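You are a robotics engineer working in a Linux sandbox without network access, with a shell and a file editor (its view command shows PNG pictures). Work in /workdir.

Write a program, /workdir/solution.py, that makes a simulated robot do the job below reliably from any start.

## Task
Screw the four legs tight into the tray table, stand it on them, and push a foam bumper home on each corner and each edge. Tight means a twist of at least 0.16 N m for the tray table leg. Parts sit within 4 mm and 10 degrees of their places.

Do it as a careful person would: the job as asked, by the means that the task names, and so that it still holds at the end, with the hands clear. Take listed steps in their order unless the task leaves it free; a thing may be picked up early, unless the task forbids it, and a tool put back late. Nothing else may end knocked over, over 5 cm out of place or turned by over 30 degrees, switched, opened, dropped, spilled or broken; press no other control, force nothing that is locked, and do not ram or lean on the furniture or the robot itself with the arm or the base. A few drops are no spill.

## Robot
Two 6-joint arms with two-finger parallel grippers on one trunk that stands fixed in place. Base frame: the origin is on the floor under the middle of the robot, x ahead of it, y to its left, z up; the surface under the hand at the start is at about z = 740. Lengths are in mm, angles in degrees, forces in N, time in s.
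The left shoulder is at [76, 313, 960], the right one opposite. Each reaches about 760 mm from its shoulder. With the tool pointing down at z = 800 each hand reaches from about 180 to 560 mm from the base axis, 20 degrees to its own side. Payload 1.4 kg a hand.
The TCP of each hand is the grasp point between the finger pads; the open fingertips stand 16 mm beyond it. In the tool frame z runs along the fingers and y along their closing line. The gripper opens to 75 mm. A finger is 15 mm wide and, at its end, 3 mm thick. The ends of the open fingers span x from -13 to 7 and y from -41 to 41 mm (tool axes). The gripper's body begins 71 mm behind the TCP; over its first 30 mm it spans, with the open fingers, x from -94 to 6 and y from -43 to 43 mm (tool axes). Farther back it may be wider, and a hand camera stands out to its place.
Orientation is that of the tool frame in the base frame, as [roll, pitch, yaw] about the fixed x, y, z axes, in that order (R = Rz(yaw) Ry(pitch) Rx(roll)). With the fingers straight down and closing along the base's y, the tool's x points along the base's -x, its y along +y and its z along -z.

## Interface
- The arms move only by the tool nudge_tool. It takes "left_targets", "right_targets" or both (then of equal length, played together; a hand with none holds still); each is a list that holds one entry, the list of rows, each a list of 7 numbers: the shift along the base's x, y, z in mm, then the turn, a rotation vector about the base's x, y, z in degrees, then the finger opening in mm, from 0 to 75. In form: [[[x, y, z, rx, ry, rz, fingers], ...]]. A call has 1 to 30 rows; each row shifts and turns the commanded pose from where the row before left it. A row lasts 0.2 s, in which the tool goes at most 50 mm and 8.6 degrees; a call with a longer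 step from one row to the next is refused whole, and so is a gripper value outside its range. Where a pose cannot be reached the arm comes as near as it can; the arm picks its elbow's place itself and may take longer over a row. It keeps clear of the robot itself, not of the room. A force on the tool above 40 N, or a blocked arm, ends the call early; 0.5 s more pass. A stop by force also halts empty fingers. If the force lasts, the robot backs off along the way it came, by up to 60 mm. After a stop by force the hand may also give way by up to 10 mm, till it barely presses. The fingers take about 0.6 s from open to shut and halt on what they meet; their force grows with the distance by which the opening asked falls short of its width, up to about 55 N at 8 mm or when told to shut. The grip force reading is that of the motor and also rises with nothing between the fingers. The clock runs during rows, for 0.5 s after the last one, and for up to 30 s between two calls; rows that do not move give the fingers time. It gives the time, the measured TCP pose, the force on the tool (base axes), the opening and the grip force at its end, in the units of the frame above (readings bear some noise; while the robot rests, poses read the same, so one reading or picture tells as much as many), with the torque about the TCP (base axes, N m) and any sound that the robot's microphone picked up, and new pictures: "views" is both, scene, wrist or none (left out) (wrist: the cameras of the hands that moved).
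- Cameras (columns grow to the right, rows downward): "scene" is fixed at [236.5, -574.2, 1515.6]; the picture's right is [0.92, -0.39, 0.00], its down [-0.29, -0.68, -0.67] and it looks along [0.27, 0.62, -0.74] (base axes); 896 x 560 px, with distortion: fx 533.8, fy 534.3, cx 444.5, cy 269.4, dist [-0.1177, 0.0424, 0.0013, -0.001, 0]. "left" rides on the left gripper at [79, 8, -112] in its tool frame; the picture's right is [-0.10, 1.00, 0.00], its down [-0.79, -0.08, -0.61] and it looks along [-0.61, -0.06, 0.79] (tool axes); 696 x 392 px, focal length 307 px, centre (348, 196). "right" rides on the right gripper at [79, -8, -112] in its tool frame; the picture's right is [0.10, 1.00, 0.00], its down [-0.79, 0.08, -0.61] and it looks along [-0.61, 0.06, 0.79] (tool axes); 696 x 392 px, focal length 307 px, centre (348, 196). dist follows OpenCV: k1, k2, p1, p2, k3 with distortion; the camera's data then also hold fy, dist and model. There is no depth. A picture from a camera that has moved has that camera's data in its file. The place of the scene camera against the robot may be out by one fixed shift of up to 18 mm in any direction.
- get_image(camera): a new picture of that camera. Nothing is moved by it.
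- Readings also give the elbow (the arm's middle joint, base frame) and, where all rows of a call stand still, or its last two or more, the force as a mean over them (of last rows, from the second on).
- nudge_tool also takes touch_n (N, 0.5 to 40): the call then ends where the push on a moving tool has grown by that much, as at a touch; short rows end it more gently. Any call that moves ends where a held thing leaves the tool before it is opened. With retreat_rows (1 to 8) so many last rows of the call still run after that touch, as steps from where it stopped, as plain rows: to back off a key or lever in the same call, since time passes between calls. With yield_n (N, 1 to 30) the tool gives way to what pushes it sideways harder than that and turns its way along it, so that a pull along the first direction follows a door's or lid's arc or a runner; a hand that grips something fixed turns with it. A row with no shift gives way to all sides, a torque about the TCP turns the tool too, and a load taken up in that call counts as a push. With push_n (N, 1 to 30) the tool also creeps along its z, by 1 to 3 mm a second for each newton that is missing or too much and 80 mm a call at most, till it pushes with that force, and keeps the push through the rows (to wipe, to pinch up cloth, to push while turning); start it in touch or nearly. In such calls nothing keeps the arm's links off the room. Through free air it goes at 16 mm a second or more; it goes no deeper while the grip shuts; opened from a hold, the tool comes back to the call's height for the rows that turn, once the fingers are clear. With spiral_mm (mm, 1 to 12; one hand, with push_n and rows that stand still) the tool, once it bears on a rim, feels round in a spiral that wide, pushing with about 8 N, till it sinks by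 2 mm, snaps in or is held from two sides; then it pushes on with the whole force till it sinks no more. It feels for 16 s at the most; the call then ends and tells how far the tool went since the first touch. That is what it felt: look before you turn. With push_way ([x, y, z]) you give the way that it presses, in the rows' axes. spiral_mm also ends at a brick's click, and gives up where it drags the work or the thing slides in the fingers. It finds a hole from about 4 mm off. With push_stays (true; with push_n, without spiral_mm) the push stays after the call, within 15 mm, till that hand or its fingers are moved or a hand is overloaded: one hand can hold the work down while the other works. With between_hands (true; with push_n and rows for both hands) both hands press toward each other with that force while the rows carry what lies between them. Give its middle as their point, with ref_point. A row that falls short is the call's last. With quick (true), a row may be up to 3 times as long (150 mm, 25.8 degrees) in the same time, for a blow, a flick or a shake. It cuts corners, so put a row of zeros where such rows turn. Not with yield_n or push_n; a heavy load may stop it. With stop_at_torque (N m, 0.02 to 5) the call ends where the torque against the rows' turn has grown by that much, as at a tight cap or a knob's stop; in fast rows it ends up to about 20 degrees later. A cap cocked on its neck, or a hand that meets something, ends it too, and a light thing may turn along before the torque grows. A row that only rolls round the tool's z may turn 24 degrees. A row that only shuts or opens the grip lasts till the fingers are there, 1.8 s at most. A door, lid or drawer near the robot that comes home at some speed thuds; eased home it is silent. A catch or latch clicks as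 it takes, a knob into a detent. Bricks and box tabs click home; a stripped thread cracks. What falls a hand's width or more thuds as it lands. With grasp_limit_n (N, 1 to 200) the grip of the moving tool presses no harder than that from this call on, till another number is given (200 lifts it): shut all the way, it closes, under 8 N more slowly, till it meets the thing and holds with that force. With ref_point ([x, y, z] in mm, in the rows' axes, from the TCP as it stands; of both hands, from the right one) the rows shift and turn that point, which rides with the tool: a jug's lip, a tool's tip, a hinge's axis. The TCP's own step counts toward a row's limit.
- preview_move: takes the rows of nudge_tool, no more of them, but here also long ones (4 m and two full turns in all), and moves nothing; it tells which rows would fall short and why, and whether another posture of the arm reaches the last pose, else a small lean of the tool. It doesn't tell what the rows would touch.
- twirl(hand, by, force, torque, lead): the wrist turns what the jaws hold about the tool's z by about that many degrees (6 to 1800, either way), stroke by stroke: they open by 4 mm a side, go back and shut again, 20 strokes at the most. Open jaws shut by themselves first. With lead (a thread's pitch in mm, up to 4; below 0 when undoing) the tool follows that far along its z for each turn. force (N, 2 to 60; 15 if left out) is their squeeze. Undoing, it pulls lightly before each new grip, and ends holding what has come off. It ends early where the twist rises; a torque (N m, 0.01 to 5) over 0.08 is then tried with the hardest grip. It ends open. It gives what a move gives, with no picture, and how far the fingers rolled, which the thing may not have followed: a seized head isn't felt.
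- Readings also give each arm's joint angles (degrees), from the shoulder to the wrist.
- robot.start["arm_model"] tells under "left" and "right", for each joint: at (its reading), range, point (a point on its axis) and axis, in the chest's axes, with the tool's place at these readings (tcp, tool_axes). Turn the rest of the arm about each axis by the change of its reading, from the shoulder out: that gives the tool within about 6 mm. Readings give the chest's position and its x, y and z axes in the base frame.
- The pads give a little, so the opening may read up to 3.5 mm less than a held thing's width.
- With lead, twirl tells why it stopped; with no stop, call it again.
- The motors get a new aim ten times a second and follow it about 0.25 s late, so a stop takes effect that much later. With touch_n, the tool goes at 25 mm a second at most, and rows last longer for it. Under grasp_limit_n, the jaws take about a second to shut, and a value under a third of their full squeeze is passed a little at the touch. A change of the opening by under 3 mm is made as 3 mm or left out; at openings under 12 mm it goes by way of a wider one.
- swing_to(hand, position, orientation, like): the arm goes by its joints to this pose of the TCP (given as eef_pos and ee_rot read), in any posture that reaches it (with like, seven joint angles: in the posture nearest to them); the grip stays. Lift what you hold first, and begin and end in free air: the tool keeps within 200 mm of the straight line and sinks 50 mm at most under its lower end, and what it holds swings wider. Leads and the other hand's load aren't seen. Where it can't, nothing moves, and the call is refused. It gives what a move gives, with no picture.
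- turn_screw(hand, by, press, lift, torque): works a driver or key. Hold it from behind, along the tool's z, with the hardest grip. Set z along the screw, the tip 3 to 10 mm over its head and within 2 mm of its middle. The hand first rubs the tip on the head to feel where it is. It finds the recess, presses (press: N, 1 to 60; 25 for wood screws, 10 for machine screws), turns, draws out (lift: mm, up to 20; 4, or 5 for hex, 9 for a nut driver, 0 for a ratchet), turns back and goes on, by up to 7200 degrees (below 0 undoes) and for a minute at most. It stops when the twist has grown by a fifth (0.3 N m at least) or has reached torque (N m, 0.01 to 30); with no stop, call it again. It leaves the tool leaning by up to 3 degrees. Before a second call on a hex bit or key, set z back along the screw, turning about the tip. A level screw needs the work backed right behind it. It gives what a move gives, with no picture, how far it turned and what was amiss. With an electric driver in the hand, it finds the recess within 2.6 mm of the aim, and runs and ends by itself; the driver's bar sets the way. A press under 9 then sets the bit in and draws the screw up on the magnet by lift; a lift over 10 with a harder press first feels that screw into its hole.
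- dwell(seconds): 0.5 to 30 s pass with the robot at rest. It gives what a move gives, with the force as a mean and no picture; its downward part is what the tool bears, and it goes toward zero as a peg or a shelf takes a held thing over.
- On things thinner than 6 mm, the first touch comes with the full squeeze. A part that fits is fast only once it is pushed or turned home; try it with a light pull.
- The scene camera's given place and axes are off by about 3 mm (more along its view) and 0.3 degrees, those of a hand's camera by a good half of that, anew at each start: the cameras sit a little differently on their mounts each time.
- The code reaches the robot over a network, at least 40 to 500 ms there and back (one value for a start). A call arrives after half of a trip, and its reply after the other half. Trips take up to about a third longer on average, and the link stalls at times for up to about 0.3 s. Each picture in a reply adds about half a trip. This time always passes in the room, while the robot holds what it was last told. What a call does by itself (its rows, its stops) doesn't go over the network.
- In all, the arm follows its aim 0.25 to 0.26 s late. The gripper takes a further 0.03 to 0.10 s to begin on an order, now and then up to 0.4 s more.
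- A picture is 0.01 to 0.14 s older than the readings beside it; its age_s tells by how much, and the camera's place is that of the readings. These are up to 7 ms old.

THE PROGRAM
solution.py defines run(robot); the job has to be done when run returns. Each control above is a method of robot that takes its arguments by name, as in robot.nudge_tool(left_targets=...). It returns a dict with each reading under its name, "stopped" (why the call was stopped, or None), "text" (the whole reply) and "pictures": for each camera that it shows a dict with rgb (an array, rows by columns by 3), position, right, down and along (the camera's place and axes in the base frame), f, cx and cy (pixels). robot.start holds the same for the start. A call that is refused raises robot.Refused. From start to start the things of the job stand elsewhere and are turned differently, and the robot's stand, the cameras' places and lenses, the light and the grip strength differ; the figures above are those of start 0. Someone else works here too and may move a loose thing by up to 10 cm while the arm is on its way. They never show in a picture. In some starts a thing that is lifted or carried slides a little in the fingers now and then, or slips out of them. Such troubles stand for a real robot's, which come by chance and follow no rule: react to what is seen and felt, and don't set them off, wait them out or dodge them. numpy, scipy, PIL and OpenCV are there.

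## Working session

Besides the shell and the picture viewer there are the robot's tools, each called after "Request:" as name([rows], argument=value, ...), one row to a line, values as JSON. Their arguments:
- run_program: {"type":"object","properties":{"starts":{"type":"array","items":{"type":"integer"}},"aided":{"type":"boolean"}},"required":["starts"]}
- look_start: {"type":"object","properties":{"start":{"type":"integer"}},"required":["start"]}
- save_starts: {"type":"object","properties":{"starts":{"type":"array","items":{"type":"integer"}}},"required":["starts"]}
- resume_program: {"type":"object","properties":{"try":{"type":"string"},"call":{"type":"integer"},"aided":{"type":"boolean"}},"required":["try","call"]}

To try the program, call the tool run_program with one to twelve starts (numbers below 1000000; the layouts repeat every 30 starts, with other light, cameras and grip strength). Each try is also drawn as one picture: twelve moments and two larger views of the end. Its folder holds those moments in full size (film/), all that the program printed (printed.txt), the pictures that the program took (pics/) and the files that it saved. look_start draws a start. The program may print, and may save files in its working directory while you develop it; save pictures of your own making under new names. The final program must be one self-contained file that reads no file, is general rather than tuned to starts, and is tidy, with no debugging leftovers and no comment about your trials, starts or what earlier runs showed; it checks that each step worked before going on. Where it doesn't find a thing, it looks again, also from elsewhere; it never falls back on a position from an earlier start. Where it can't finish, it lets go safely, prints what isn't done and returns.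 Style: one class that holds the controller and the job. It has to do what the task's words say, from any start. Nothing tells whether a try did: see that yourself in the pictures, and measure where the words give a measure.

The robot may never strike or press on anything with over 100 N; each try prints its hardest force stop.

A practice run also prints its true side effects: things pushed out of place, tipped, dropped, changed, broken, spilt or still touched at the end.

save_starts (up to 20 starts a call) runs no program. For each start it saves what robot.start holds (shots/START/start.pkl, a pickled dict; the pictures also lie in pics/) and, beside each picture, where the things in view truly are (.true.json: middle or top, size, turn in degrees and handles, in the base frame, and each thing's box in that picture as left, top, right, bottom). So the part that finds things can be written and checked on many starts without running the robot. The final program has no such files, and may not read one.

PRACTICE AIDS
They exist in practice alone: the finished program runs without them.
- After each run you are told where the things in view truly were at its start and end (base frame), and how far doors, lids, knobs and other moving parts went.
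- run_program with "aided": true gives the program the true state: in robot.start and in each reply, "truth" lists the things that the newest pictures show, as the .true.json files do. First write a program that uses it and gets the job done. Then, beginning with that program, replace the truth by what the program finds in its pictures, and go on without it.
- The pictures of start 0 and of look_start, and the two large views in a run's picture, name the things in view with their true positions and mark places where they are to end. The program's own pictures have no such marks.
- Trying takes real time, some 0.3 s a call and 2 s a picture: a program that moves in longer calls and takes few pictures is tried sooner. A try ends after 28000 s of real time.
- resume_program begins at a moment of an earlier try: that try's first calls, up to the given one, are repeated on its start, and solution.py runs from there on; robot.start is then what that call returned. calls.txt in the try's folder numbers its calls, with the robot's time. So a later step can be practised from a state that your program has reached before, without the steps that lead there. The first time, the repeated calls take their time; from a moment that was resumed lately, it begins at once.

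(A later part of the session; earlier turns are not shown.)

Request:
run_program(starts=[0,1,5,9,12,14,16,17,19,22,25,8], aided=true)

```text
start 0: the program ran to its end; ended at 57 s after 14 calls; force stops 0; side effects: none; picture: runs/007_start0/film.png
truly, at the start (base frame, mm): tray table top middle [460.0, 60.0, 760.0], turned -90.0 degrees; tray table leg middle [553.0, 462.0, 761.0], turned -27.0 degrees; tray table leg middle [754.0, 419.0, 756.0], turned -5.0 degrees; tray table leg middle [553.0, 269.0, 762.0], turned -94.0 degrees; tray table leg middle [571.0, 352.0, 762.0], turned -36.0 degrees; corner bumper middle [421.0, 294.0, 762.0], turned 45.0 degrees; corner bumper middle [421.0, 394.0, 762.0], turned 45.0 degrees; corner bumper middle [331.0, 294.0, 762.0], turned 45.0 degrees; corner bumper middle [331.0, 394.0, 762.0], turned 45.0 degrees; long edge bumper middle [460.0, -161.0, 762.0], turned 0.0 degrees; short edge bumper middle [380.0, -286.0, 762.0], turned 0.0 degrees; long edge bumper middle [460.0, -223.0, 762.0], turned 0.0 degrees; short edge bumper middle [540.0, -286.0, 762.0], turned 0.0 degrees; work board middle [460.0, 60.0, 743.0], turned -90.0 degrees
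truly, at the end (base frame, mm): tray table top middle [460.0, 60.0, 760.0], turned -90.0 degrees; tray table leg middle [553.0, 462.0, 761.0], turned -27.0 degrees; tray table leg middle [754.0, 419.0, 756.0], turned -5.0 degrees; tray table leg middle [571.0, 352.0, 762.0], turned -36.0 degrees; corner bumper middle [421.0, 394.0, 762.0], turned 45.0 degrees; corner bumper middle [331.0, 394.0, 762.0], turned 45.0 degrees; long edge bumper middle [460.0, -161.0, 762.0], turned 0.0 degrees; short edge bumper middle [380.0, -286.0, 762.0], turned 0.0 degrees; long edge bumper middle [460.0, -223.0, 762.0], turned 0.0 degrees; short edge bumper middle [540.0, -286.0, 762.0], turned 0.0 degrees; work board middle [460.0, 60.0, 743.0], turned -90.0 degrees; tray table leaflet middle [797.0, 21.0, 873.0], turned -81.0 degrees
calls 14 time 57.3 cpu 27 wall 166

start 1: the program ran to its end; ended at 60 s after 14 calls; force stops 0; side effects: none; picture: runs/007_start1/film.png
truly, at the start (base frame, mm): tray table top middle [453.0, 21.0, 760.0], turned 175.0 degrees; tray table leg middle [632.0, 401.0, 761.0], turned -175.0 degrees; tray table leg middle [535.0, 184.0, 762.0], turned 158.0 degrees; tray table leg middle [593.0, 339.0, 762.0], turned 146.0 degrees; tray table leg middle [590.0, 251.0, 762.0], turned -157.0 degrees; corner bumper middle [421.0, 244.0, 762.0], turned 45.0 degrees; corner bumper middle [421.0, 344.0, 762.0], turned 45.0 degrees; corner bumper middle [331.0, 244.0, 762.0], turned 45.0 degrees; corner bumper middle [331.0, 344.0, 762.0], turned 45.0 degrees; long edge bumper middle [460.0, -211.0, 762.0], turned 0.0 degrees; short edge bumper middle [380.0, -336.0, 762.0], turned 0.0 degrees; long edge bumper middle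 [460.0, -273.0, 762.0], turned 0.0 degrees; short edge bumper middle [540.0, -336.0, 762.0], turned 0.0 degrees; work board middle [460.0, 10.0, 743.0], turned -90.0 degrees
truly, at the end (base frame, mm): tray table top middle [453.0, 21.0, 760.0], turned 175.0 degrees; tray table leg middle [632.0, 401.0, 761.0], turned -175.0 degrees; tray table leg middle [535.0, 184.0, 762.0], turned 158.0 degrees; tray table leg middle [593.0, 339.0, 762.0], turned 146.0 degrees; tray table leg middle [590.0, 251.0, 762.0], turned -157.0 degrees; corner bumper middle [421.0, 244.0, 762.0], turned 45.0 degrees; corner bumper middle [421.0, 344.0, 762.0], turned 45.0 degrees; corner bumper middle [331.0, 244.0, 762.0], turned 45.0 degrees; corner bumper middle [331.0, 344.0, 762.0], turned 45.0 degrees; long edge bumper middle [460.0, -211.0, 762.0], turned 0.0 degrees; short edge bumper middle [380.0, -336.0, 762.0], turned 0.0 degrees; long edge bumper middle [460.0, -273.0, 762.0], turned 0.0 degrees; short edge bumper middle [540.0, -336.0, 762.0], turned 0.0 degrees; work board middle [460.0, 10.0, 743.0], turned -90.0 degrees; tray table leaflet middle [779.0, -66.0, 873.0], turned -89.0 degrees
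calls 14 time 59.7 cpu 24 wall 162

start 5: the program ran to its end; ended at 57 s after 14 calls; force stops 0; side effects: none; picture: runs/007_start5/film.png
truly, at the start (base frame, mm): tray table top middle [360.0, 60.0, 760.0], turned -90.0 degrees; tray table leg middle [406.0, 440.0, 761.0], turned 136.0 degrees; tray table leg middle [580.0, 20.0, 756.0], turned 155.0 degrees; tray table leg middle [405.0, 385.0, 811.0], turned 12.0 degrees; tray table leg middle [482.0, 381.0, 762.0], turned -148.0 degrees; corner bumper middle [321.0, 294.0, 762.0], turned 45.0 degrees; corner bumper middle [321.0, 394.0, 762.0], turned 45.0 degrees; corner bumper middle [231.0, 294.0, 762.0], turned 45.0 degrees; corner bumper middle [231.0, 394.0, 762.0], turned 45.0 degrees; long edge bumper middle [360.0, -161.0, 762.0], turned 0.0 degrees; short edge bumper middle [280.0, -286.0, 762.0], turned 0.0 degrees; long edge bumper middle [360.0, -223.0, 762.0], turned 0.0 degrees; short edge bumper middle [440.0, -286.0, 762.0], turned 0.0 degrees; work board middle [360.0, 60.0, 743.0], turned -90.0 degrees; tray table leaflet middle [710.0, 86.0, 873.0], turned -96.0 degrees
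truly, at the end (base frame, mm): tray table top middle [360.0, 60.0, 760.0], turned -90.0 degrees; tray table leg middle [406.0, 440.0, 761.0], turned 136.0 degrees; tray table leg middle [580.0, 20.0, 756.0], turned 155.0 degrees; tray table leg middle [405.0, 385.0, 811.0], turned 12.0 degrees; tray table leg middle [482.0, 381.0, 762.0], turned -148.0 degrees; corner bumper middle [321.0, 294.0, 762.0], turned 45.0 degrees; corner bumper middle [321.0, 394.0, 762.0], turned 45.0 degrees; corner bumper middle [231.0, 294.0, 762.0], turned 45.0 degrees; corner bumper middle [231.0, 394.0, 762.0], turned 45.0 degrees; long edge bumper middle [360.0, -161.0, 762.0], turned 0.0 degrees; short edge bumper middle [280.0, -286.0, 762.0], turned 0.0 degrees; long edge bumper middle [360.0, -223.0, 762.0], turned 0.0 degrees; short edge bumper middle [440.0, -286.0, 762.0], turned 0.0 degrees; work board middle [360.0, 60.0, 743.0], turned -90.0 degrees; tray table leaflet middle [710.0, 86.0, 873.0], turned -96.0 degrees
calls 14 time 57.1 cpu 26 wall 152

start 9: the program ran to its end; ended at 56 s after 14 calls; force stops 0; side effects: none; picture: runs/007_start9/film.png
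truly, at the start (base frame, mm): tray table top middle [442.0, -51.0, 760.0], turned 82.0 degrees; tray table leg middle [695.0, 113.0, 755.0], turned 164.0 degrees; tray table leg middle [601.0, 373.0, 761.0], turned -163.0 degrees; tray table leg middle [710.0, 46.0, 756.0], turned 167.0 degrees; tray table leg middle [621.0, 272.0, 761.0], turned -117.0 degrees; corner bumper middle [421.0, 194.0, 762.0], turned 45.0 degrees; corner bumper middle [421.0, 294.0, 762.0], turned 45.0 degrees; corner bumper middle [331.0, 194.0, 762.0], turned 45.0 degrees; corner bumper middle [331.0, 294.0, 762.0], turned 45.0 degrees; long edge bumper middle [460.0, -261.0, 762.0], turned 0.0 degrees; short edge bumper middle [380.0, -386.0, 762.0], turned 0.0 degrees; long edge bumper middle [460.0, -323.0, 762.0], turned 0.0 degrees; short edge bumper middle [540.0, -386.0, 762.0], turned 0.0 degrees; work board middle [460.0, -40.0, 743.0], turned -90.0 degrees
truly, at the end (base frame, mm): tray table top middle [442.0, -51.0, 760.0], turned 82.0 degrees; tray table leg middle [695.0, 113.0, 755.0], turned 164.0 degrees; tray table leg middle [601.0, 373.0, 761.0], turned -163.0 degrees; tray table leg middle [710.0, 46.0, 756.0], turned 167.0 degrees; tray table leg middle [621.0, 272.0, 761.0], turned -117.0 degrees; corner bumper middle [421.0, 294.0, 762.0], turned 45.0 degrees; corner bumper middle [331.0, 294.0, 762.0], turned 45.0 degrees; long edge bumper middle [460.0, -261.0, 762.0], turned 0.0 degrees; short edge bumper middle [380.0, -386.0, 762.0], turned 0.0 degrees; long edge bumper middle [460.0, -323.0, 762.0], turned 0.0 degrees; short edge bumper middle [540.0, -386.0, 762.0], turned 0.0 degrees; work board middle [460.0, -40.0, 743.0], turned -90.0 degrees
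calls 14 time 56.2 cpu 24 wall 159

start 12: the program ran to its end; ended at 56 s after 14 calls; force stops 0; side effects: none; picture: runs/007_start12/film.png
truly, at the start (base frame, mm): tray table top middle [460.0, 110.0, 760.0], turned -90.0 degrees; tray table leg middle [705.0, 117.0, 756.0], turned 165.0 degrees; tray table leg middle [622.0, 376.0, 761.0], turned 169.0 degrees; tray table leg middle [304.0, 143.0, 762.0], turned -170.0 degrees; tray table leg middle [424.0, 537.0, 760.0], turned -8.0 degrees; corner bumper middle [421.0, 344.0, 762.0], turned 45.0 degrees; corner bumper middle [421.0, 444.0, 762.0], turned 45.0 degrees; corner bumper middle [331.0, 344.0, 762.0], turned 45.0 degrees; corner bumper middle [331.0, 444.0, 762.0], turned 45.0 degrees; long edge bumper middle [460.0, -111.0, 762.0], turned 0.0 degrees; short edge bumper middle [380.0, -236.0, 762.0], turned 0.0 degrees; long edge bumper middle [460.0, -173.0, 762.0], turned 0.0 degrees; short edge bumper middle [540.0, -236.0, 762.0], turned 0.0 degrees; work board middle [460.0, 110.0, 743.0], turned -90.0 degrees
truly, at the end (base frame, mm): tray table top middle [460.0, 110.0, 760.0], turned -90.0 degrees; tray table leg middle [705.0, 117.0, 756.0], turned 165.0 degrees; tray table leg middle [622.0, 376.0, 761.0], turned 169.0 degrees; tray table leg middle [304.0, 143.0, 762.0], turned -170.0 degrees; tray table leg middle [424.0, 537.0, 760.0], turned -8.0 degrees; corner bumper middle [421.0, 344.0, 762.0], turned 45.0 degrees; corner bumper middle [421.0, 444.0, 762.0], turned 45.0 degrees; corner bumper middle [331.0, 344.0, 762.0], turned 45.0 degrees; corner bumper middle [331.0, 444.0, 762.0], turned 45.0 degrees; long edge bumper middle [460.0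, -111.0, 762.0], turned 0.0 degrees; short edge bumper middle [380.0, -236.0, 762.0], turned 0.0 degrees; long edge bumper middle [460.0, -173.0, 762.0], turned 0.0 degrees; short edge bumper middle [540.0, -236.0, 762.0], turned 0.0 degrees; work board middle [460.0, 110.0, 743.0], turned -90.0 degrees; tray table leaflet middle [824.0, 122.0, 873.0], turned -96.0 degrees
calls 14 time 55.7 cpu 27 wall 155

start 14: the program ran to its end; ended at 52 s after 14 calls; force stops 0; side effects: none; picture: runs/007_start14/film.png
truly, at the start (base frame, mm): tray table top middle [444.0, 110.0, 760.0], turned 0.0 degrees; tray table leg middle [509.0, 292.0, 761.0], turned -69.0 degrees; tray table leg middle [457.0, 376.0, 761.0], turned -151.0 degrees; tray table leg middle [468.0, 522.0, 761.0], turned -64.0 degrees; tray table leg middle [228.0, 215.0, 760.0], turned -108.0 degrees; corner bumper middle [371.0, 344.0, 762.0], turned 45.0 degrees; corner bumper middle [371.0, 444.0, 762.0], turned 45.0 degrees; corner bumper middle [281.0, 344.0, 762.0], turned 45.0 degrees; corner bumper middle [281.0, 444.0, 762.0], turned 45.0 degrees; long edge bumper middle [410.0, -111.0, 762.0], turned 0.0 degrees; short edge bumper middle [330.0, -236.0, 762.0], turned 0.0 degrees; long edge bumper middle [410.0, -173.0, 762.0], turned 0.0 degrees; short edge bumper middle [490.0, -236.0, 762.0], turned 0.0 degrees; work board middle [410.0, 110.0, 743.0], turned -90.0 degrees
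truly, at the end (base frame, mm): tray table top middle [444.0, 110.0, 760.0], turned 0.0 degrees; tray table leg middle [509.0, 292.0, 761.0], turned -69.0 degrees; tray table leg middle [457.0, 376.0, 761.0], turned -151.0 degrees; tray table leg middle [468.0, 522.0, 761.0], turned -64.0 degrees; tray table leg middle [228.0, 215.0, 760.0], turned -108.0 degrees; corner bumper middle [371.0, 344.0, 762.0], turned 45.0 degrees; corner bumper middle [371.0, 444.0, 762.0], turned 45.0 degrees; corner bumper middle [281.0, 344.0, 762.0], turned 45.0 degrees; corner bumper middle [281.0, 444.0, 762.0], turned 45.0 degrees; long edge bumper middle [410.0, -111.0, 762.0], turned 0.0 degrees; short edge bumper middle [330.0, -236.0, 762.0], turned 0.0 degrees; long edge bumper middle [410.0, -173.0, 762.0], turned 0.0 degrees; short edge bumper middle [490.0, -236.0, 762.0], turned 0.0 degrees; work board middle [410.0, 110.0, 743.0], turned -90.0 degrees; tray table leaflet middle [747.0, 51.0, 873.0], turned -89.0 degrees
calls 14 time 52.4 cpu 24 wall 146

start 16: the program ran to its end; ended at 57 s after 14 calls; force stops 0; side effects: none; picture: runs/007_start16/film.png
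truly, at the start (base frame, mm): tray table top middle [360.0, -90.0, 760.0], turned -90.0 degrees; tray table leg middle [626.0, 155.0, 756.0], turned 143.0 degrees; tray table leg middle [551.0, 20.0, 759.0], turned 24.0 degrees; tray table leg middle [574.0, -80.0, 757.0], turned 32.0 degrees; tray table leg middle [605.0, 79.0, 779.0], turned -38.0 degrees; corner bumper middle [321.0, 144.0, 762.0], turned 45.0 degrees; corner bumper middle [321.0, 244.0, 762.0], turned 45.0 degrees; corner bumper middle [231.0, 144.0, 762.0], turned 45.0 degrees; corner bumper middle [231.0, 244.0, 762.0], turned 45.0 degrees; long edge bumper middle [360.0, -311.0, 762.0], turned 0.0 degrees; short edge bumper middle [280.0, -436.0, 762.0], turned 0.0 degrees; long edge bumper middle [360.0, -373.0, 762.0], turned 0.0 degrees; short edge bumper middle [440.0, -436.0, 762.0], turned 0.0 degrees; work board middle [360.0, -90.0, 743.0], turned -90.0 degrees
truly, at the end (base frame, mm): tray table top middle [360.0, -90.0, 760.0], turned -90.0 degrees; tray table leg middle [626.0, 155.0, 756.0], turned 143.0 degrees; tray table leg middle [551.0, 20.0, 759.0], turned 24.0 degrees; tray table leg middle [574.0, -80.0, 757.0], turned 32.0 degrees; tray table leg middle [605.0, 79.0, 779.0], turned -38.0 degrees; corner bumper middle [321.0, 144.0, 762.0], turned 45.0 degrees; corner bumper middle [321.0, 244.0, 762.0], turned 45.0 degrees; corner bumper middle [231.0, 144.0, 762.0], turned 45.0 degrees; corner bumper middle [231.0, 244.0, 762.0], turned 45.0 degrees; long edge bumper middle [360.0, -311.0, 762.0], turned 0.0 degrees; short edge bumper middle [280.0, -436.0, 762.0], turned 0.0 degrees; long edge bumper middle [360.0, -373.0, 762.0], turned 0.0 degrees; short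 edge bumper middle [440.0, -436.0, 762.0], turned 0.0 degrees; work board middle [360.0, -90.0, 743.0], turned -90.0 degrees; tray table leaflet middle [719.0, -122.0, 873.0], turned -96.0 degrees
calls 14 time 56.7 cpu 28 wall 152

start 17: the program ran to its end; ended at 56 s after 14 calls; force stops 0; side effects: none; picture: runs/007_start17/film.png
truly, at the start (base frame, mm): tray table top middle [471.0, 25.0, 760.0], turned 9.0 degrees; tray table leg middle [753.0, 330.0, 756.0], turned -32.0 degrees; tray table leg middle [618.0, 298.0, 761.0], turned 67.0 degrees; tray table leg middle [527.0, 192.0, 762.0], turned -106.0 degrees; tray table leg middle [388.0, 192.0, 762.0], turned -87.0 degrees; corner bumper middle [421.0, 294.0, 762.0], turned 45.0 degrees; corner bumper middle [421.0, 394.0, 762.0], turned 45.0 degrees; corner bumper middle [331.0, 294.0, 762.0], turned 45.0 degrees; corner bumper middle [331.0, 394.0, 762.0], turned 45.0 degrees; long edge bumper middle [460.0, -161.0, 762.0], turned 0.0 degrees; short edge bumper middle [380.0, -286.0, 762.0], turned 0.0 degrees; long edge bumper middle [460.0, -223.0, 762.0], turned 0.0 degrees; short edge bumper middle [540.0, -286.0, 762.0], turned 0.0 degrees; work board middle [460.0, 60.0, 743.0], turned -90.0 degrees
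truly, at the end (base frame, mm): tray table top middle [471.0, 25.0, 760.0], turned 9.0 degrees; tray table leg middle [753.0, 330.0, 756.0], turned -32.0 degrees; tray table leg middle [618.0, 298.0, 761.0], turned 67.0 degrees; tray table leg middle [527.0, 192.0, 762.0], turned -106.0 degrees; tray table leg middle [388.0, 192.0, 762.0], turned -87.0 degrees; corner bumper middle [421.0, 294.0, 762.0], turned 45.0 degrees; corner bumper middle [421.0, 394.0, 762.0], turned 45.0 degrees; corner bumper middle [331.0, 294.0, 762.0], turned 45.0 degrees; corner bumper middle [331.0, 394.0, 762.0], turned 45.0 degrees; short edge bumper middle [380.0, -286.0, 762.0], turned 0.0 degrees; short edge bumper middle [540.0, -286.0, 762.0], turned 0.0 degrees; work board middle [460.0, 60.0, 743.0], turned -90.0 degrees; tray table leaflet middle [817.0, 63.0, 873.0], turned -98.0 degrees
calls 14 time 56.3 cpu 24 wall 121

start 19: the program ran to its end; ended at 54 s after 14 calls; force stops 0; side effects: none; picture: runs/007_start19/film.png
truly, at the start (base frame, mm): tray table top middle [484.0, -111.0, 760.0], turned 88.0 degrees; tray table leg middle [661.0, -21.0, 762.0], turned -68.0 degrees; tray table leg middle [617.0, 254.0, 762.0], turned -137.0 degrees; tray table leg middle [649.0, 88.0, 762.0], turned 158.0 degrees; tray table leg middle [578.0, 155.0, 762.0], turned 163.0 degrees; corner bumper middle [471.0, 144.0, 762.0], turned 45.0 degrees; corner bumper middle [471.0, 244.0, 762.0], turned 45.0 degrees; corner bumper middle [381.0, 144.0, 762.0], turned 45.0 degrees; corner bumper middle [381.0, 244.0, 762.0], turned 45.0 degrees; long edge bumper middle [510.0, -311.0, 762.0], turned 0.0 degrees; short edge bumper middle [430.0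, -436.0, 762.0], turned 0.0 degrees; long edge bumper middle [510.0, -373.0, 762.0], turned 0.0 degrees; short edge bumper middle [590.0, -436.0, 762.0], turned 0.0 degrees; work board middle [510.0, -90.0, 743.0], turned -90.0 degrees
truly, at the end (base frame, mm): tray table top middle [484.0, -111.0, 760.0], turned 88.0 degrees; tray table leg middle [661.0, -21.0, 762.0], turned -68.0 degrees; tray table leg middle [617.0, 254.0, 762.0], turned -137.0 degrees; tray table leg middle [649.0, 88.0, 762.0], turned 158.0 degrees; tray table leg middle [578.0, 155.0, 762.0], turned 163.0 degrees; corner bumper middle [471.0, 144.0, 762.0], turned 45.0 degrees; corner bumper middle [471.0, 244.0, 762.0], turned 45.0 degrees; corner bumper middle [381.0, 144.0, 762.0], turned 45.0 degrees; long edge bumper middle [510.0, -311.0, 762.0], turned 0.0 degrees; short edge bumper middle [430.0, -436.0, 762.0], turned 0.0 degrees; long edge bumper middle [510.0, -373.0, 762.0], turned 0.0 degrees; short edge bumper middle [590.0, -436.0, 762.0], turned 0.0 degrees; work board middle [510.0, -90.0, 743.0], turned -90.0 degrees
calls 14 time 54.4 cpu 25 wall 143

start 22: the program ran to its end; ended at 59 s after 14 calls; force stops 0; side effects: none; picture: runs/007_start22/film.png
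truly, at the start (base frame, mm): tray table top middle [360.0, 10.0, 760.0], turned -90.0 degrees; tray table leg middle [498.0, 287.0, 761.0], turned 95.0 degrees; tray table leg middle [468.0, 377.0, 761.0], turned -96.0 degrees; tray table leg middle [446.0, 215.0, 811.0], turned 16.0 degrees; tray table leg middle [507.0, 191.0, 762.0], turned -177.0 degrees; corner bumper middle [321.0, 244.0, 762.0], turned 45.0 degrees; corner bumper middle [321.0, 344.0, 762.0], turned 45.0 degrees; corner bumper middle [231.0, 244.0, 762.0], turned 45.0 degrees; corner bumper middle [231.0, 344.0, 762.0], turned 45.0 degrees; long edge bumper middle [360.0, -211.0, 762.0], turned 0.0 degrees; short edge bumper middle [280.0, -336.0, 762.0], turned 0.0 degrees; long edge bumper middle [360.0, -273.0, 762.0], turned 0.0 degrees; short edge bumper middle [440.0, -336.0, 762.0], turned 0.0 degrees; work board middle [360.0, 10.0, 743.0], turned -90.0 degrees; tray table leaflet middle [710.0, 101.0, 873.0], turned -87.0 degrees
truly, at the end (base frame, mm): tray table top middle [360.0, 10.0, 760.0], turned -90.0 degrees; tray table leg middle [498.0, 287.0, 761.0], turned 95.0 degrees; tray table leg middle [468.0, 377.0, 761.0], turned -96.0 degrees; tray table leg middle [446.0, 215.0, 811.0], turned 16.0 degrees; tray table leg middle [507.0, 191.0, 762.0], turned -177.0 degrees; corner bumper middle [321.0, 244.0, 762.0], turned 45.0 degrees; corner bumper middle [321.0, 344.0, 762.0], turned 45.0 degrees; corner bumper middle [231.0, 244.0, 762.0], turned 45.0 degrees; corner bumper middle [231.0, 344.0, 762.0], turned 45.0 degrees; long edge bumper middle [360.0, -211.0, 762.0], turned 0.0 degrees; short edge bumper middle [280.0, -336.0, 762.0], turned 0.0 degrees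; long edge bumper middle [360.0, -273.0, 762.0], turned 0.0 degrees; short edge bumper middle [440.0, -336.0, 762.0], turned 0.0 degrees; tray table leaflet middle [710.0, 101.0, 873.0], turned -87.0 degrees; work board middle [360.0, 10.0, 743.0], turned -90.0 degrees
calls 14 time 58.1 cpu 24 wall 141

start 25: the program ran to its end; ended at 55 s after 14 calls; force stops 0; side effects: none; picture: runs/007_start25/film.png
truly, at the start (base frame, mm): tray table top middle [460.0, 160.0, 760.0], turned -90.0 degrees; tray table leg middle [587.0, 557.0, 761.0], turned -58.0 degrees; tray table leg middle [658.0, 495.0, 756.0], turned -94.0 degrees; tray table leg middle [311.0, 179.0, 761.0], turned -21.0 degrees; tray table leg middle [678.0, 321.0, 755.0], turned 161.0 degrees; corner bumper middle [421.0, 394.0, 762.0], turned 45.0 degrees; corner bumper middle [421.0, 494.0, 762.0], turned 45.0 degrees; corner bumper middle [331.0, 394.0, 762.0], turned 45.0 degrees; corner bumper middle [331.0, 494.0, 762.0], turned 45.0 degrees; long edge bumper middle [460.0, -61.0, 762.0], turned 0.0 degrees; short edge bumper middle [380.0, -186.0, 762.0], turned 0.0 degrees; long edge bumper middle [460.0, -123.0, 762.0], turned 0.0 degrees; short edge bumper middle [540.0, -186.0, 762.0], turned 0.0 degrees; work board middle [460.0, 160.0, 743.0], turned -90.0 degrees
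truly, at the end (base frame, mm): tray table top middle [460.0, 160.0, 760.0], turned -90.0 degrees; tray table leg middle [587.0, 557.0, 761.0], turned -58.0 degrees; tray table leg middle [658.0, 495.0, 756.0], turned -94.0 degrees; tray table leg middle [311.0, 179.0, 761.0], turned -21.0 degrees; tray table leg middle [678.0, 321.0, 755.0], turned 161.0 degrees; corner bumper middle [421.0, 394.0, 762.0], turned 45.0 degrees; corner bumper middle [421.0, 494.0, 762.0], turned 45.0 degrees; corner bumper middle [331.0, 394.0, 762.0], turned 45.0 degrees; corner bumper middle [331.0, 494.0, 762.0], turned 45.0 degrees; long edge bumper middle [460.0, -61.0, 762.0], turned 0.0 degrees; short edge bumper middle [380.0, -186.0, 762.0], turned 0.0 degrees; long edge bumper middle [460.0, -123.0, 762.0], turned 0.0 degrees; short edge bumper middle [540.0, -186.0, 762.0], turned 0.0 degrees; work board middle [460.0, 160.0, 743.0], turned -90.0 degrees; tray table leaflet middle [800.0, 139.0, 873.0], turned -89.0 degrees
calls 14 time 54.8 cpu 24 wall 162

start 8: the program ran to its end; ended at 58 s after 14 calls; force stops 0; side effects: none; picture: runs/007_start8/film.png
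truly, at the start (base frame, mm): tray table top middle [358.0, 12.0, 760.0], turned 177.0 degrees; tray table leg middle [346.0, 177.0, 761.0], turned -116.0 degrees; tray table leg middle [517.0, 385.0, 761.0], turned -56.0 degrees; tray table leg middle [519.0, 196.0, 761.0], turned -97.0 degrees; tray table leg middle [422.0, 359.0, 762.0], turned 152.0 degrees; corner bumper middle [321.0, 294.0, 762.0], turned 45.0 degrees; corner bumper middle [321.0, 394.0, 762.0], turned 45.0 degrees; corner bumper middle [231.0, 294.0, 762.0], turned 45.0 degrees; corner bumper middle [231.0, 394.0, 762.0], turned 45.0 degrees; long edge bumper middle [360.0, -161.0, 762.0], turned 0.0 degrees; short edge bumper middle [280.0, -286.0, 762.0], turned 0.0 degrees; long edge bumper middle [360.0, -223.0, 762.0], turned 0.0 degrees; short edge bumper middle [440.0, -286.0, 762.0], turned 0.0 degrees; work board middle [360.0, 60.0, 743.0], turned -90.0 degrees; tray table leaflet middle [690.0, 79.0, 873.0], turned -88.0 degrees
truly, at the end (base frame, mm): tray table top middle [358.0, 12.0, 760.0], turned 177.0 degrees; tray table leg middle [346.0, 177.0, 761.0], turned -116.0 degrees; tray table leg middle [517.0, 385.0, 761.0], turned -56.0 degrees; tray table leg middle [519.0, 196.0, 761.0], turned -97.0 degrees; tray table leg middle [422.0, 359.0, 762.0], turned 152.0 degrees; corner bumper middle [321.0, 294.0, 762.0], turned 45.0 degrees; corner bumper middle [321.0, 394.0, 762.0], turned 45.0 degrees; corner bumper middle [231.0, 294.0, 762.0], turned 45.0 degrees; corner bumper middle [231.0, 394.0, 762.0], turned 45.0 degrees; long edge bumper middle [360.0, -161.0, 762.0], turned 0.0 degrees; short edge bumper middle [280.0, -286.0, 762.0], turned 0.0 degrees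; long edge bumper middle [360.0, -223.0, 762.0], turned 0.0 degrees; short edge bumper middle [440.0, -286.0, 762.0], turned 0.0 degrees; work board middle [360.0, 60.0, 743.0], turned -90.0 degrees; tray table leaflet middle [690.0, 79.0, 873.0], turned -88.0 degrees
calls 14 time 57.7 cpu 28 wall 163
```

```bash
cd /workdir; ls; wc -l src/*.py dev/*.py; cat build.py; cat src/a_geometry.py
```

```text
build.py
dev
k0.py
maps.py
pics
runs
shots
solution.py
src
start0
summ.py
   329 src/a_geometry.py
   233 src/b_pictures.py
    67 src/c_clearance.py
   361 src/d_estimate.py
   277 src/e_motion.py
    14 dev/c0.py
    16 dev/c1.py
    14 dev/f0.py
    38 dev/f1.py
    48 dev/f2.py
    42 dev/f3.py
    15 dev/f4.py
    10 dev/g0.py
    33 dev/g1.py
     6 dev/guard.py
    91 dev/harness.py
     3 dev/m_survey.py
    31 dev/mock.py
    11 dev/mont.py
    32 dev/p1.py
    34 dev/p2.py
    83 dev/plib.py
    45 dev/t1.py
    33 dev/t2.py
    11 dev/t3.py
    28 dev/t4.py
    19 dev/t5.py
    23 dev/t6.py
    22 dev/t7.py
   150 dev/v0.py
     9 dev/v1.py
  2128 total
"""build.py [final | MAIN [run call]]"""
import sys,glob,pickle,zlib,base64
src=''.join(open(f).read() for f in sorted(glob.glob('/workdir/src/[a-y]_*.py')))
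if sys.argv[1]=='final': src+=open('/workdir/src/z_run.py').read()
else:
    src+=open('/workdir/dev/harness.py').read()+open(f'/workdir/dev/{sys.argv[1]}.py').read()
    if len(sys.argv)>2:
        n=int(sys.argv[3]);m=pickle.load(open(f'/workdir/runs/{sys.argv[2]}/trace.pkl','rb'))['marks'][n]
        src+=f'\nRESUME=({n},{base64.b64encode(zlib.compress(m))!r})\n'
compile(src,'solution.py','exec');open('/workdir/solution.py','w').write(src);print(len(src.split('\n')),'lines')
"""Assembles a tray table: four legs, a turn onto its feet, eight foam bumpers.

Lengths are in mm, angles in degrees, forces in N.  Poses are 4 x 4 matrices, and most helpers
take whole stacks of them.  One Kalman filter holds the errors of both arms and the poses of all
things; the hand cameras feed it with the outlines that they see.
"""
from types import SimpleNamespace

import cv2
import numpy as np
from scipy import ndimage
from scipy.spatial import ConvexHull
from scipy.spatial.transform import Rotation

RAD = np.pi / 180
X, Y, Z = np.eye(3)

# ---------------------------------------------------------------------------------------- poses


def shift(x, y, z):
    offset = np.stack(np.broadcast_arrays(x, y, z), -1)
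    pose = np.tile(np.eye(4), offset.shape[:-1] + (1, 1))
    pose[..., :3, 3] = offset
    return pose


def spin(axis, angle):
    """A turn about the x (0), y (1) or z (2) axis."""
    angle = np.asarray(angle, float) * RAD
    pose = np.tile(np.eye(4), angle.shape + (1, 1))
    i, j = (axis + 1) % 3, (axis + 2) % 3
    pose[..., i, i] = pose[..., j, j] = np.cos(angle)
    pose[..., j, i] = np.sin(angle)
    pose[..., i, j] = -np.sin(angle)
    return pose


def motion(twist):
    """The pose for a shift and a rotation vector."""
    pose = shift(*twist[:3])
    pose[:3, :3] = Rotation.from_rotvec(twist[3:], degrees=True).as_matrix()
    return pose


def difference(target, pose):
    """The shift and the rotation vector, in base axes, that take pose to target."""
    turn = target[..., :3, :3] @ np.swapaxes(pose[..., :3, :3], -1, -2)
    return np.concatenate([target[..., :3, 3] - pose[..., :3, 3],
                           Rotation.from_matrix(turn).as_rotvec(degrees=True)], -1)


def moved(pose, twist):
    """The pose shifted and turned about its own origin, in base axes."""
    return shift(*pose[:3, 3]) @ motion(np.asarray(twist, float)) @ shift(*-pose[:3, 3]) @ pose


def inverse(pose):
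    return np.linalg.inv(pose)


def carry(pose, points):
    return points @ np.swapaxes(pose[..., :3, :3], -1, -2) + pose[..., None, :3, 3]


def adjoint(pose):
    """Takes a twist in the pose's frame to the frame that the pose is given in."""
    matrix = np.kron(np.eye(2), pose[:3, :3])
    matrix[:3, 3:] = np.cross(pose[:3, 3], pose[:3, :3].T).T * RAD
    return matrix


def length(vectors):
    return np.linalg.norm(vectors, axis=-1)


def unit(vectors):
    return vectors / np.maximum(length(vectors), 1e-9)[..., None]


def heading(vector):
    return np.arctan2(vector[..., 1], vector[..., 0]) / RAD


def wrapped(angle, period=360):
    return (angle + period / 2) % period - period / 2


def aligning(vector, target):
    """The smallest rotation vector that takes one direction to another."""
    axis = np.cross(vector, target)
    return unit(axis) * np.arctan2(length(axis), vector @ target) / RAD


def grid(*values):
    """All combinations of the given values, as one flat array for each."""
    return [axis.ravel().astype(float) for axis in np.meshgrid(*values, indexing="ij")]


# ----------------------------------------------------------------------------------------- arms

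HANDS = ("left", "right")
OTHER = {"left": "right", "right": "left"}
SIDE = {"left": 1.0, "right": -1.0}
BASE = {hand: np.array([60.0, 300 * SIDE[hand], 960.0]) for hand in HANDS}
LINKS = ((20, 0, 0), (0, 0, 264), (-60, 0, 245), (0, 0, 74), (0, 0, 0))
AXES = (2, 1, 1, 1, 0, 2)
TCP = (44, 0, 166.3)
LOWEST = np.array([-146, -86, 16, -87.5, -84, -117.0])
HIGHEST = np.array([146, 116, 173, 87.5, 84, 117.0])
STIFFNESS = np.array([80, 80, 80, 5, 5, 5]) * RAD
FRICTION = np.array([0.4, 1.1, 0.9, 0.7, 0.7, 0.7])
LEAD_ROWS = np.array([0, 0, 0, 1.0, 1.0, 1.0])
FLEX = 0.06

# An arm's errors: joint zeros, sag under weight, backlash, slow drift, its base, its camera.
ZERO, SAG, PLAY, DRIFT, FOOT, MOUNT = (slice(6 * i, 6 * i + 6) for i in range(6))
ERROR_MEAN = np.array([[0, 0, 0, 0, 0, 0], [0, 0.04, -0.05, 0.7, 0.9, 0],
                       [-0.15, -0.08, 0, -0.08, -0.1, -0.29], [0, 0, 0, 0, 0, 0],
                       [0, 0, 0, 0, -0.8, -0.2], [0, 0, 0, 0, 0, 0]]).ravel()
ERROR_SPREAD = np.array([[0.7, 1.2, 1.5, 3.5, 2.8, 2.8], [0.01, 0.08, 0.08, 0.5, 0.5, 0.3],
                         [0.1, 0.1, 0.1, 0.1, 0.1, 0.15], [0.05, 0.06, 0.06, 0.13, 0.13, 0.18],
                         [14, 10, 6, 1, 1, 1], [1.2, 1.2, 1.2, 0.2, 0.2, 0.2]]).ravel()


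def chain(hand, joints):
    """The frames of the six joints and of the tool."""
    frames = [shift(*BASE[hand]) @ spin(2, joints[..., 0])]
    for i, link in enumerate(LINKS, 1):
        frames.append(frames[-1] @ shift(*link) @ spin(AXES[i], joints[..., i]))
    return np.stack(frames + [frames[-1] @ shift(*TCP)], -3)


def tool(hand, joints):
    return chain(hand, joints)[..., 6, :, :]


def solve(hand, pose):
    """The joint angles for a tool pose; a pose that is too far gets a straight elbow."""
    x, y, z = np.moveaxis((pose @ inverse(shift(*TCP)))[..., :3, 3] - BASE[hand], -1, 0)
    swivel = np.arctan2(y, x) / RAD
    local = spin(2, -swivel) @ pose
    pitch = (np.arctan2(local[..., 0, 2], local[..., 2, 2]) / RAD + 60) % 360 - 60
    side = np.arcsin(np.clip(-local[..., 1, 2], -1, 1)) / RAD
    roll = np.arctan2(local[..., 1, 0], local[..., 1, 1]) / RAD
    out, up = np.hypot(x, y) - 20 - 74 * np.sin(pitch * RAD), z - 74 * np.cos(pitch * RAD)
    fore = np.hypot(60, 245)
    bend = np.arccos(np.clip((out ** 2 + up ** 2 - 264 ** 2 - fore ** 2) / (528 * fore), -1, 1))
    shoulder = (np.arctan2(out, up) - np.arctan2(fore * np.sin(bend), 264 + fore * np.cos(bend)))
    shoulder, elbow = shoulder / RAD, (bend + np.arctan2(60, 245)) / RAD
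    return np.stack([swivel, shoulder, elbow, pitch - shoulder - elbow, side, roll], -1)


def slack(joints):
    """How far the nearest joint is from its limit."""
    return np.minimum(joints - LOWEST, HIGHEST - joints).min(-1)


def joint_axes(frames):
    return np.stack([frames[..., i, :3, axis] for i, axis in enumerate(AXES)], -2)


def torques(frames, point, force):
    """The joint torques, in N m, of a force that acts at a point."""
    lever = np.asarray(point)[..., None, :] - frames[..., :6, :3, 3]
    moment = np.cross(lever, np.asarray(force, float)[..., None, :])
    return (joint_axes(frames) * moment).sum(-1) / 1000


def own_weight(frames):
    """The joint torques from the weight of the arm."""
    masses = ((1, 1.5, (0, 0, 132)), (2, 1.0, (-30, 0, 122)), (3, 0.45, (0, 0, 37)),
              (4, 0.4, (0, 0, 15)), (5, 0.75, (8, 0, 65)))
    return sum(torques(frames, (frames[..., link, :, :] @ shift(*middle))[..., :3, 3],
                       -9.81 * mass * Z) * (np.arange(6) <= link) for link, mass, middle in masses)


def from_readings(hand, angles):
    sign = -SIDE[hand]
    return np.array([sign * angles[0], angles[1], angles[3], angles[4],
                     sign * (angles[5] - 90), sign * angles[6]], float)


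def to_readings(hand, joints):
    sign = -SIDE[hand]
    return [float(angle) for angle in (sign * joints[0], joints[1], 0, joints[2], joints[3],
                                       sign * joints[4] + 90, sign * joints[5])]


def pointing_down(yaw, lean=0.0, side=0.0):
    """Fingers down with the camera behind them as seen along yaw, leaned by two angles."""
    return spin(2, yaw) @ spin(1, 180 - np.asarray(lean, float)) @ spin(0, side)


# --------------------------------------------------------------------------------------- things

DESK, BOARD_TOP = 740.0, 746.0
PLAIN, BLUE, FOAM, WOOD, LEG_WOOD, DARK, WHITE, HIDDEN = range(8)
EDGE_BIAS = np.array([0, 1.0, 0.3, -0.15, 0.2, 0.2, 0, 0])
BOARD_HALF, TRAY_HALF = np.array([175.0, 420.0]), np.array([165.0, 115.0, 6.0])
STUDS = np.array([[117, 67, 7.0], [-117, 67, 7], [-117, -67, 7], [117, -67, 7]])
LEG_RADIUS, LEG_HALF, STUD_LENGTH, PLATE_RADIUS = 16.0, 65.0, 15.0, 20.3
FOAM_BACK, FOAM_LIP, FOAM_HALF = 11.0, 19.0, 16.0


def block(xs, ys, zs):
    return np.stack(grid(xs, ys, zs), -1)


def drum(radius, zs, middle=(0, 0)):
    angle, z = grid(np.arange(32) * np.pi / 16, zs)
    return np.stack([middle[0] + radius * np.cos(angle), middle[1] + radius * np.sin(angle), z], -1)


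def convex(corners, colour):
    """A convex piece: its planes, and points on its edges with the normals on both sides."""
    hull = ConvexHull(corners)
    samples = []
    for face, neighbours in enumerate(hull.neighbors):
        for k, other in enumerate(neighbours):
            normals = hull.equations[[face, other], :3]
            if other > face and normals[0] @ normals[1] < 0.9999:
                a, b = corners[np.delete(hull.simplices[face], k)]
                count = max(1, round(length(b - a) / 4))
                samples += [[a + (b - a) * (i + 0.5) / count, (b - a) / count, *normals,
                             unit(normals.sum(0))] for i in range(count)]
    middle = corners.mean(0)
    return SimpleNamespace(planes=np.unique(hull.equations.round(4), axis=0), colour=colour,
                           samples=np.array(samples), middle=middle,
                           radius=length(corners - middle).max())


def plate_rim(centre):
    """The circle where the tray's wood ends at a stud's plate."""
    angle = np.arange(32) * np.pi / 16
    radial = np.stack([np.cos(angle), np.sin(angle), 0 * angle], -1)
    samples = np.stack([centre - Z / 2 + PLATE_RADIUS * radial, np.cross(Z, radial) * 4,
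                        0 * radial + Z, 0 * radial, -radial], 1)
    return SimpleNamespace(planes=None, colour=WOOD, samples=samples)


def foam_pieces(end, is_corner=False):
    """Two lips and a back along x; the slot's floor lies at y = 0 and it opens to +y."""
    def line(y, z):
        if not is_corner:
            return [(-end, y, z), (end, y, z)]
        if y >= 0:
            return [(y, y, z), (end, y, z)]
        return [(y * np.sin(a), y * np.cos(a), z) for a in (0, np.pi / 8, np.pi / 4)] + [(end, y, z)]

    cos, sin = np.cos(np.linspace(0, np.pi / 2, 5)), np.sin(np.linspace(0, np.pi / 2, 5))
    lip = np.concatenate([np.c_[10 - FOAM_BACK - 10 * cos, FOAM_HALF - 10 + 10 * sin],
                          np.c_[FOAM_LIP - 4 + 4 * cos, FOAM_HALF - 4 + 4 * sin],
                          np.c_[FOAM_LIP - 4 + 4 * cos, 10 - 4 * sin]])
    back = np.stack(grid((-FOAM_BACK, 0), (-7, 7)), -1)
    return [np.concatenate([line(y, z) for y, z in profile]) for profile in (lip, lip * [1, -1], back)]


def solid(xs, ys, zs, is_round=False, frame=np.eye(4)):
    """A box or an upright drum that the arms keep clear of."""
    spans = np.array([xs, ys, zs], float)
    return SimpleNamespace(frame=frame @ shift(*spans.mean(1)), half=np.ptp(spans, axis=1) / 2,
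                           is_round=is_round)


def shape(pieces, solids, rests, spacing=10):
    """A kind of thing.  Rests are the ways it can lie on a level at z = 0."""
    seen = [piece for piece in pieces if piece.colour != PLAIN]
    samples = np.concatenate([piece.samples for piece in seen])
    colours = np.concatenate([[piece.colour] * len(piece.samples) for piece in seen])
    inside = samples[:, 0] - samples[:, 4] * spacing / 4
    if spacing > 30:
        inside[::2] = 0.7 * inside[::2] + 0.3 * inside.mean(0)
    chosen, distance = [], length(inside)
    for _ in range(56):
        chosen.append(np.argmax(distance))
        distance = np.minimum(distance, length(inside - inside[chosen[-1]]))
    spheres = []
    for part in solids:
        radius = max(part.half.min(), 12 if part.half.max() > 12 else 0)
        centres = block(*(np.linspace(-1, 1, int(np.ceil(span / radius * 1.6)) + 1) * span
                          for span in np.maximum(part.half - radius - 2, 0)))
        spheres.append(np.c_[carry(part.frame, centres), np.full(len(centres), radius + 2)])
    return SimpleNamespace(pieces=pieces, samples=samples, colours=colours, solids=solids,
                           probes=inside[chosen], probe_colours=colours[chosen], rests=rests,
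                           spheres=np.concatenate(spheres or [np.zeros((0, 4))]), spacing=spacing)


def make_shapes():
    across, tall, wide = (-FOAM_BACK, FOAM_LIP), (-FOAM_HALF, FOAM_HALF), (-LEG_RADIUS, LEG_RADIUS)
    flat, on_back = shift(0, 0, FOAM_HALF), shift(0, 0, FOAM_BACK) @ spin(0, 90)
    shapes = {}
    for kind, half in (("long bumper", 113), ("short bumper", 63)):
        shapes[kind] = shape([convex(piece, FOAM) for piece in foam_pieces(half)],
                             [solid((-half, half), across, tall)],
                             [flat, on_back, shift(0, 0, FOAM_LIP) @ spin(0, -90)])
    arm = foam_pieces(49, True)
    shapes["corner bumper"] = shape(
        [convex(piece, FOAM) for piece in arm + [piece[:, [1, 0, 2]] for piece in arm]],
        [solid((-FOAM_BACK, 49), across, tall), solid(across, (-FOAM_BACK, 49), tall)],
        [flat, on_back, shift(0, 0, 47) @ spin(0, -90) @ spin(2, 45)], spacing=8)
    shapes["leg"] = shape(
        [convex(drum(LEG_RADIUS, (-LEG_HALF, 53)), LEG_WOOD),
         convex(drum(LEG_RADIUS, (53, LEG_HALF)), DARK)],
        [solid(wide, wide, (-LEG_HALF, LEG_HALF), True)],
        [shift(0, 0, 14) @ spin(0, 90), shift(0, 0, 30) @ spin(0, 70), shift(0, 0, 30) @ spin(0, 110),
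         shift(0, 0, LEG_HALF), shift(0, 0, LEG_HALF) @ spin(0, 180)])
    slab = np.concatenate([block((-165, 165), (-115, 115), (-4.5, 4.5)),
                           block((-163.5, 163.5), (-113.5, 113.5), (-6, 6))])
    shapes["tray"] = shape(
        [convex(slab, WOOD)] + [convex(drum(PLATE_RADIUS, (6, 7), stud), PLAIN) for stud in STUDS]
        + [plate_rim(stud) for stud in STUDS],
        [solid((-165, 165), (-115, 115), (-6, 6))]
        + [solid((x - 4, x + 4), (y - 4, y + 4), (z, z + STUD_LENGTH), True) for x, y, z in STUDS],
        [shift(0, 0, 6)], spacing=22)
    shapes["board"] = shape([convex(block((-175, 175), (-420, 420), (-6, 0)), BLUE)], [],
                            [np.eye(4)], spacing=40)
    sheet = shift(-96, 0, 0) @ spin(1, 19.9)
    shapes["leaflet"] = shape([convex(carry(sheet, block((0, 1), (-210, 210), (0, 282))), WHITE)],
                              [solid((-4, 90), (-212, 212), (-30, 284), frame=sheet)],
                              [shift(0, 0, DESK - BOARD_TOP)], spacing=40)
    return shapes


SHAPES = make_shapes()
PARTS = (["tray"] + [f"{kind} {i + 1}" for kind, count in
                     (("long bumper", 2), ("short bumper", 2), ("corner bumper", 4), ("leg", 4))
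                     for i in range(count)])
```

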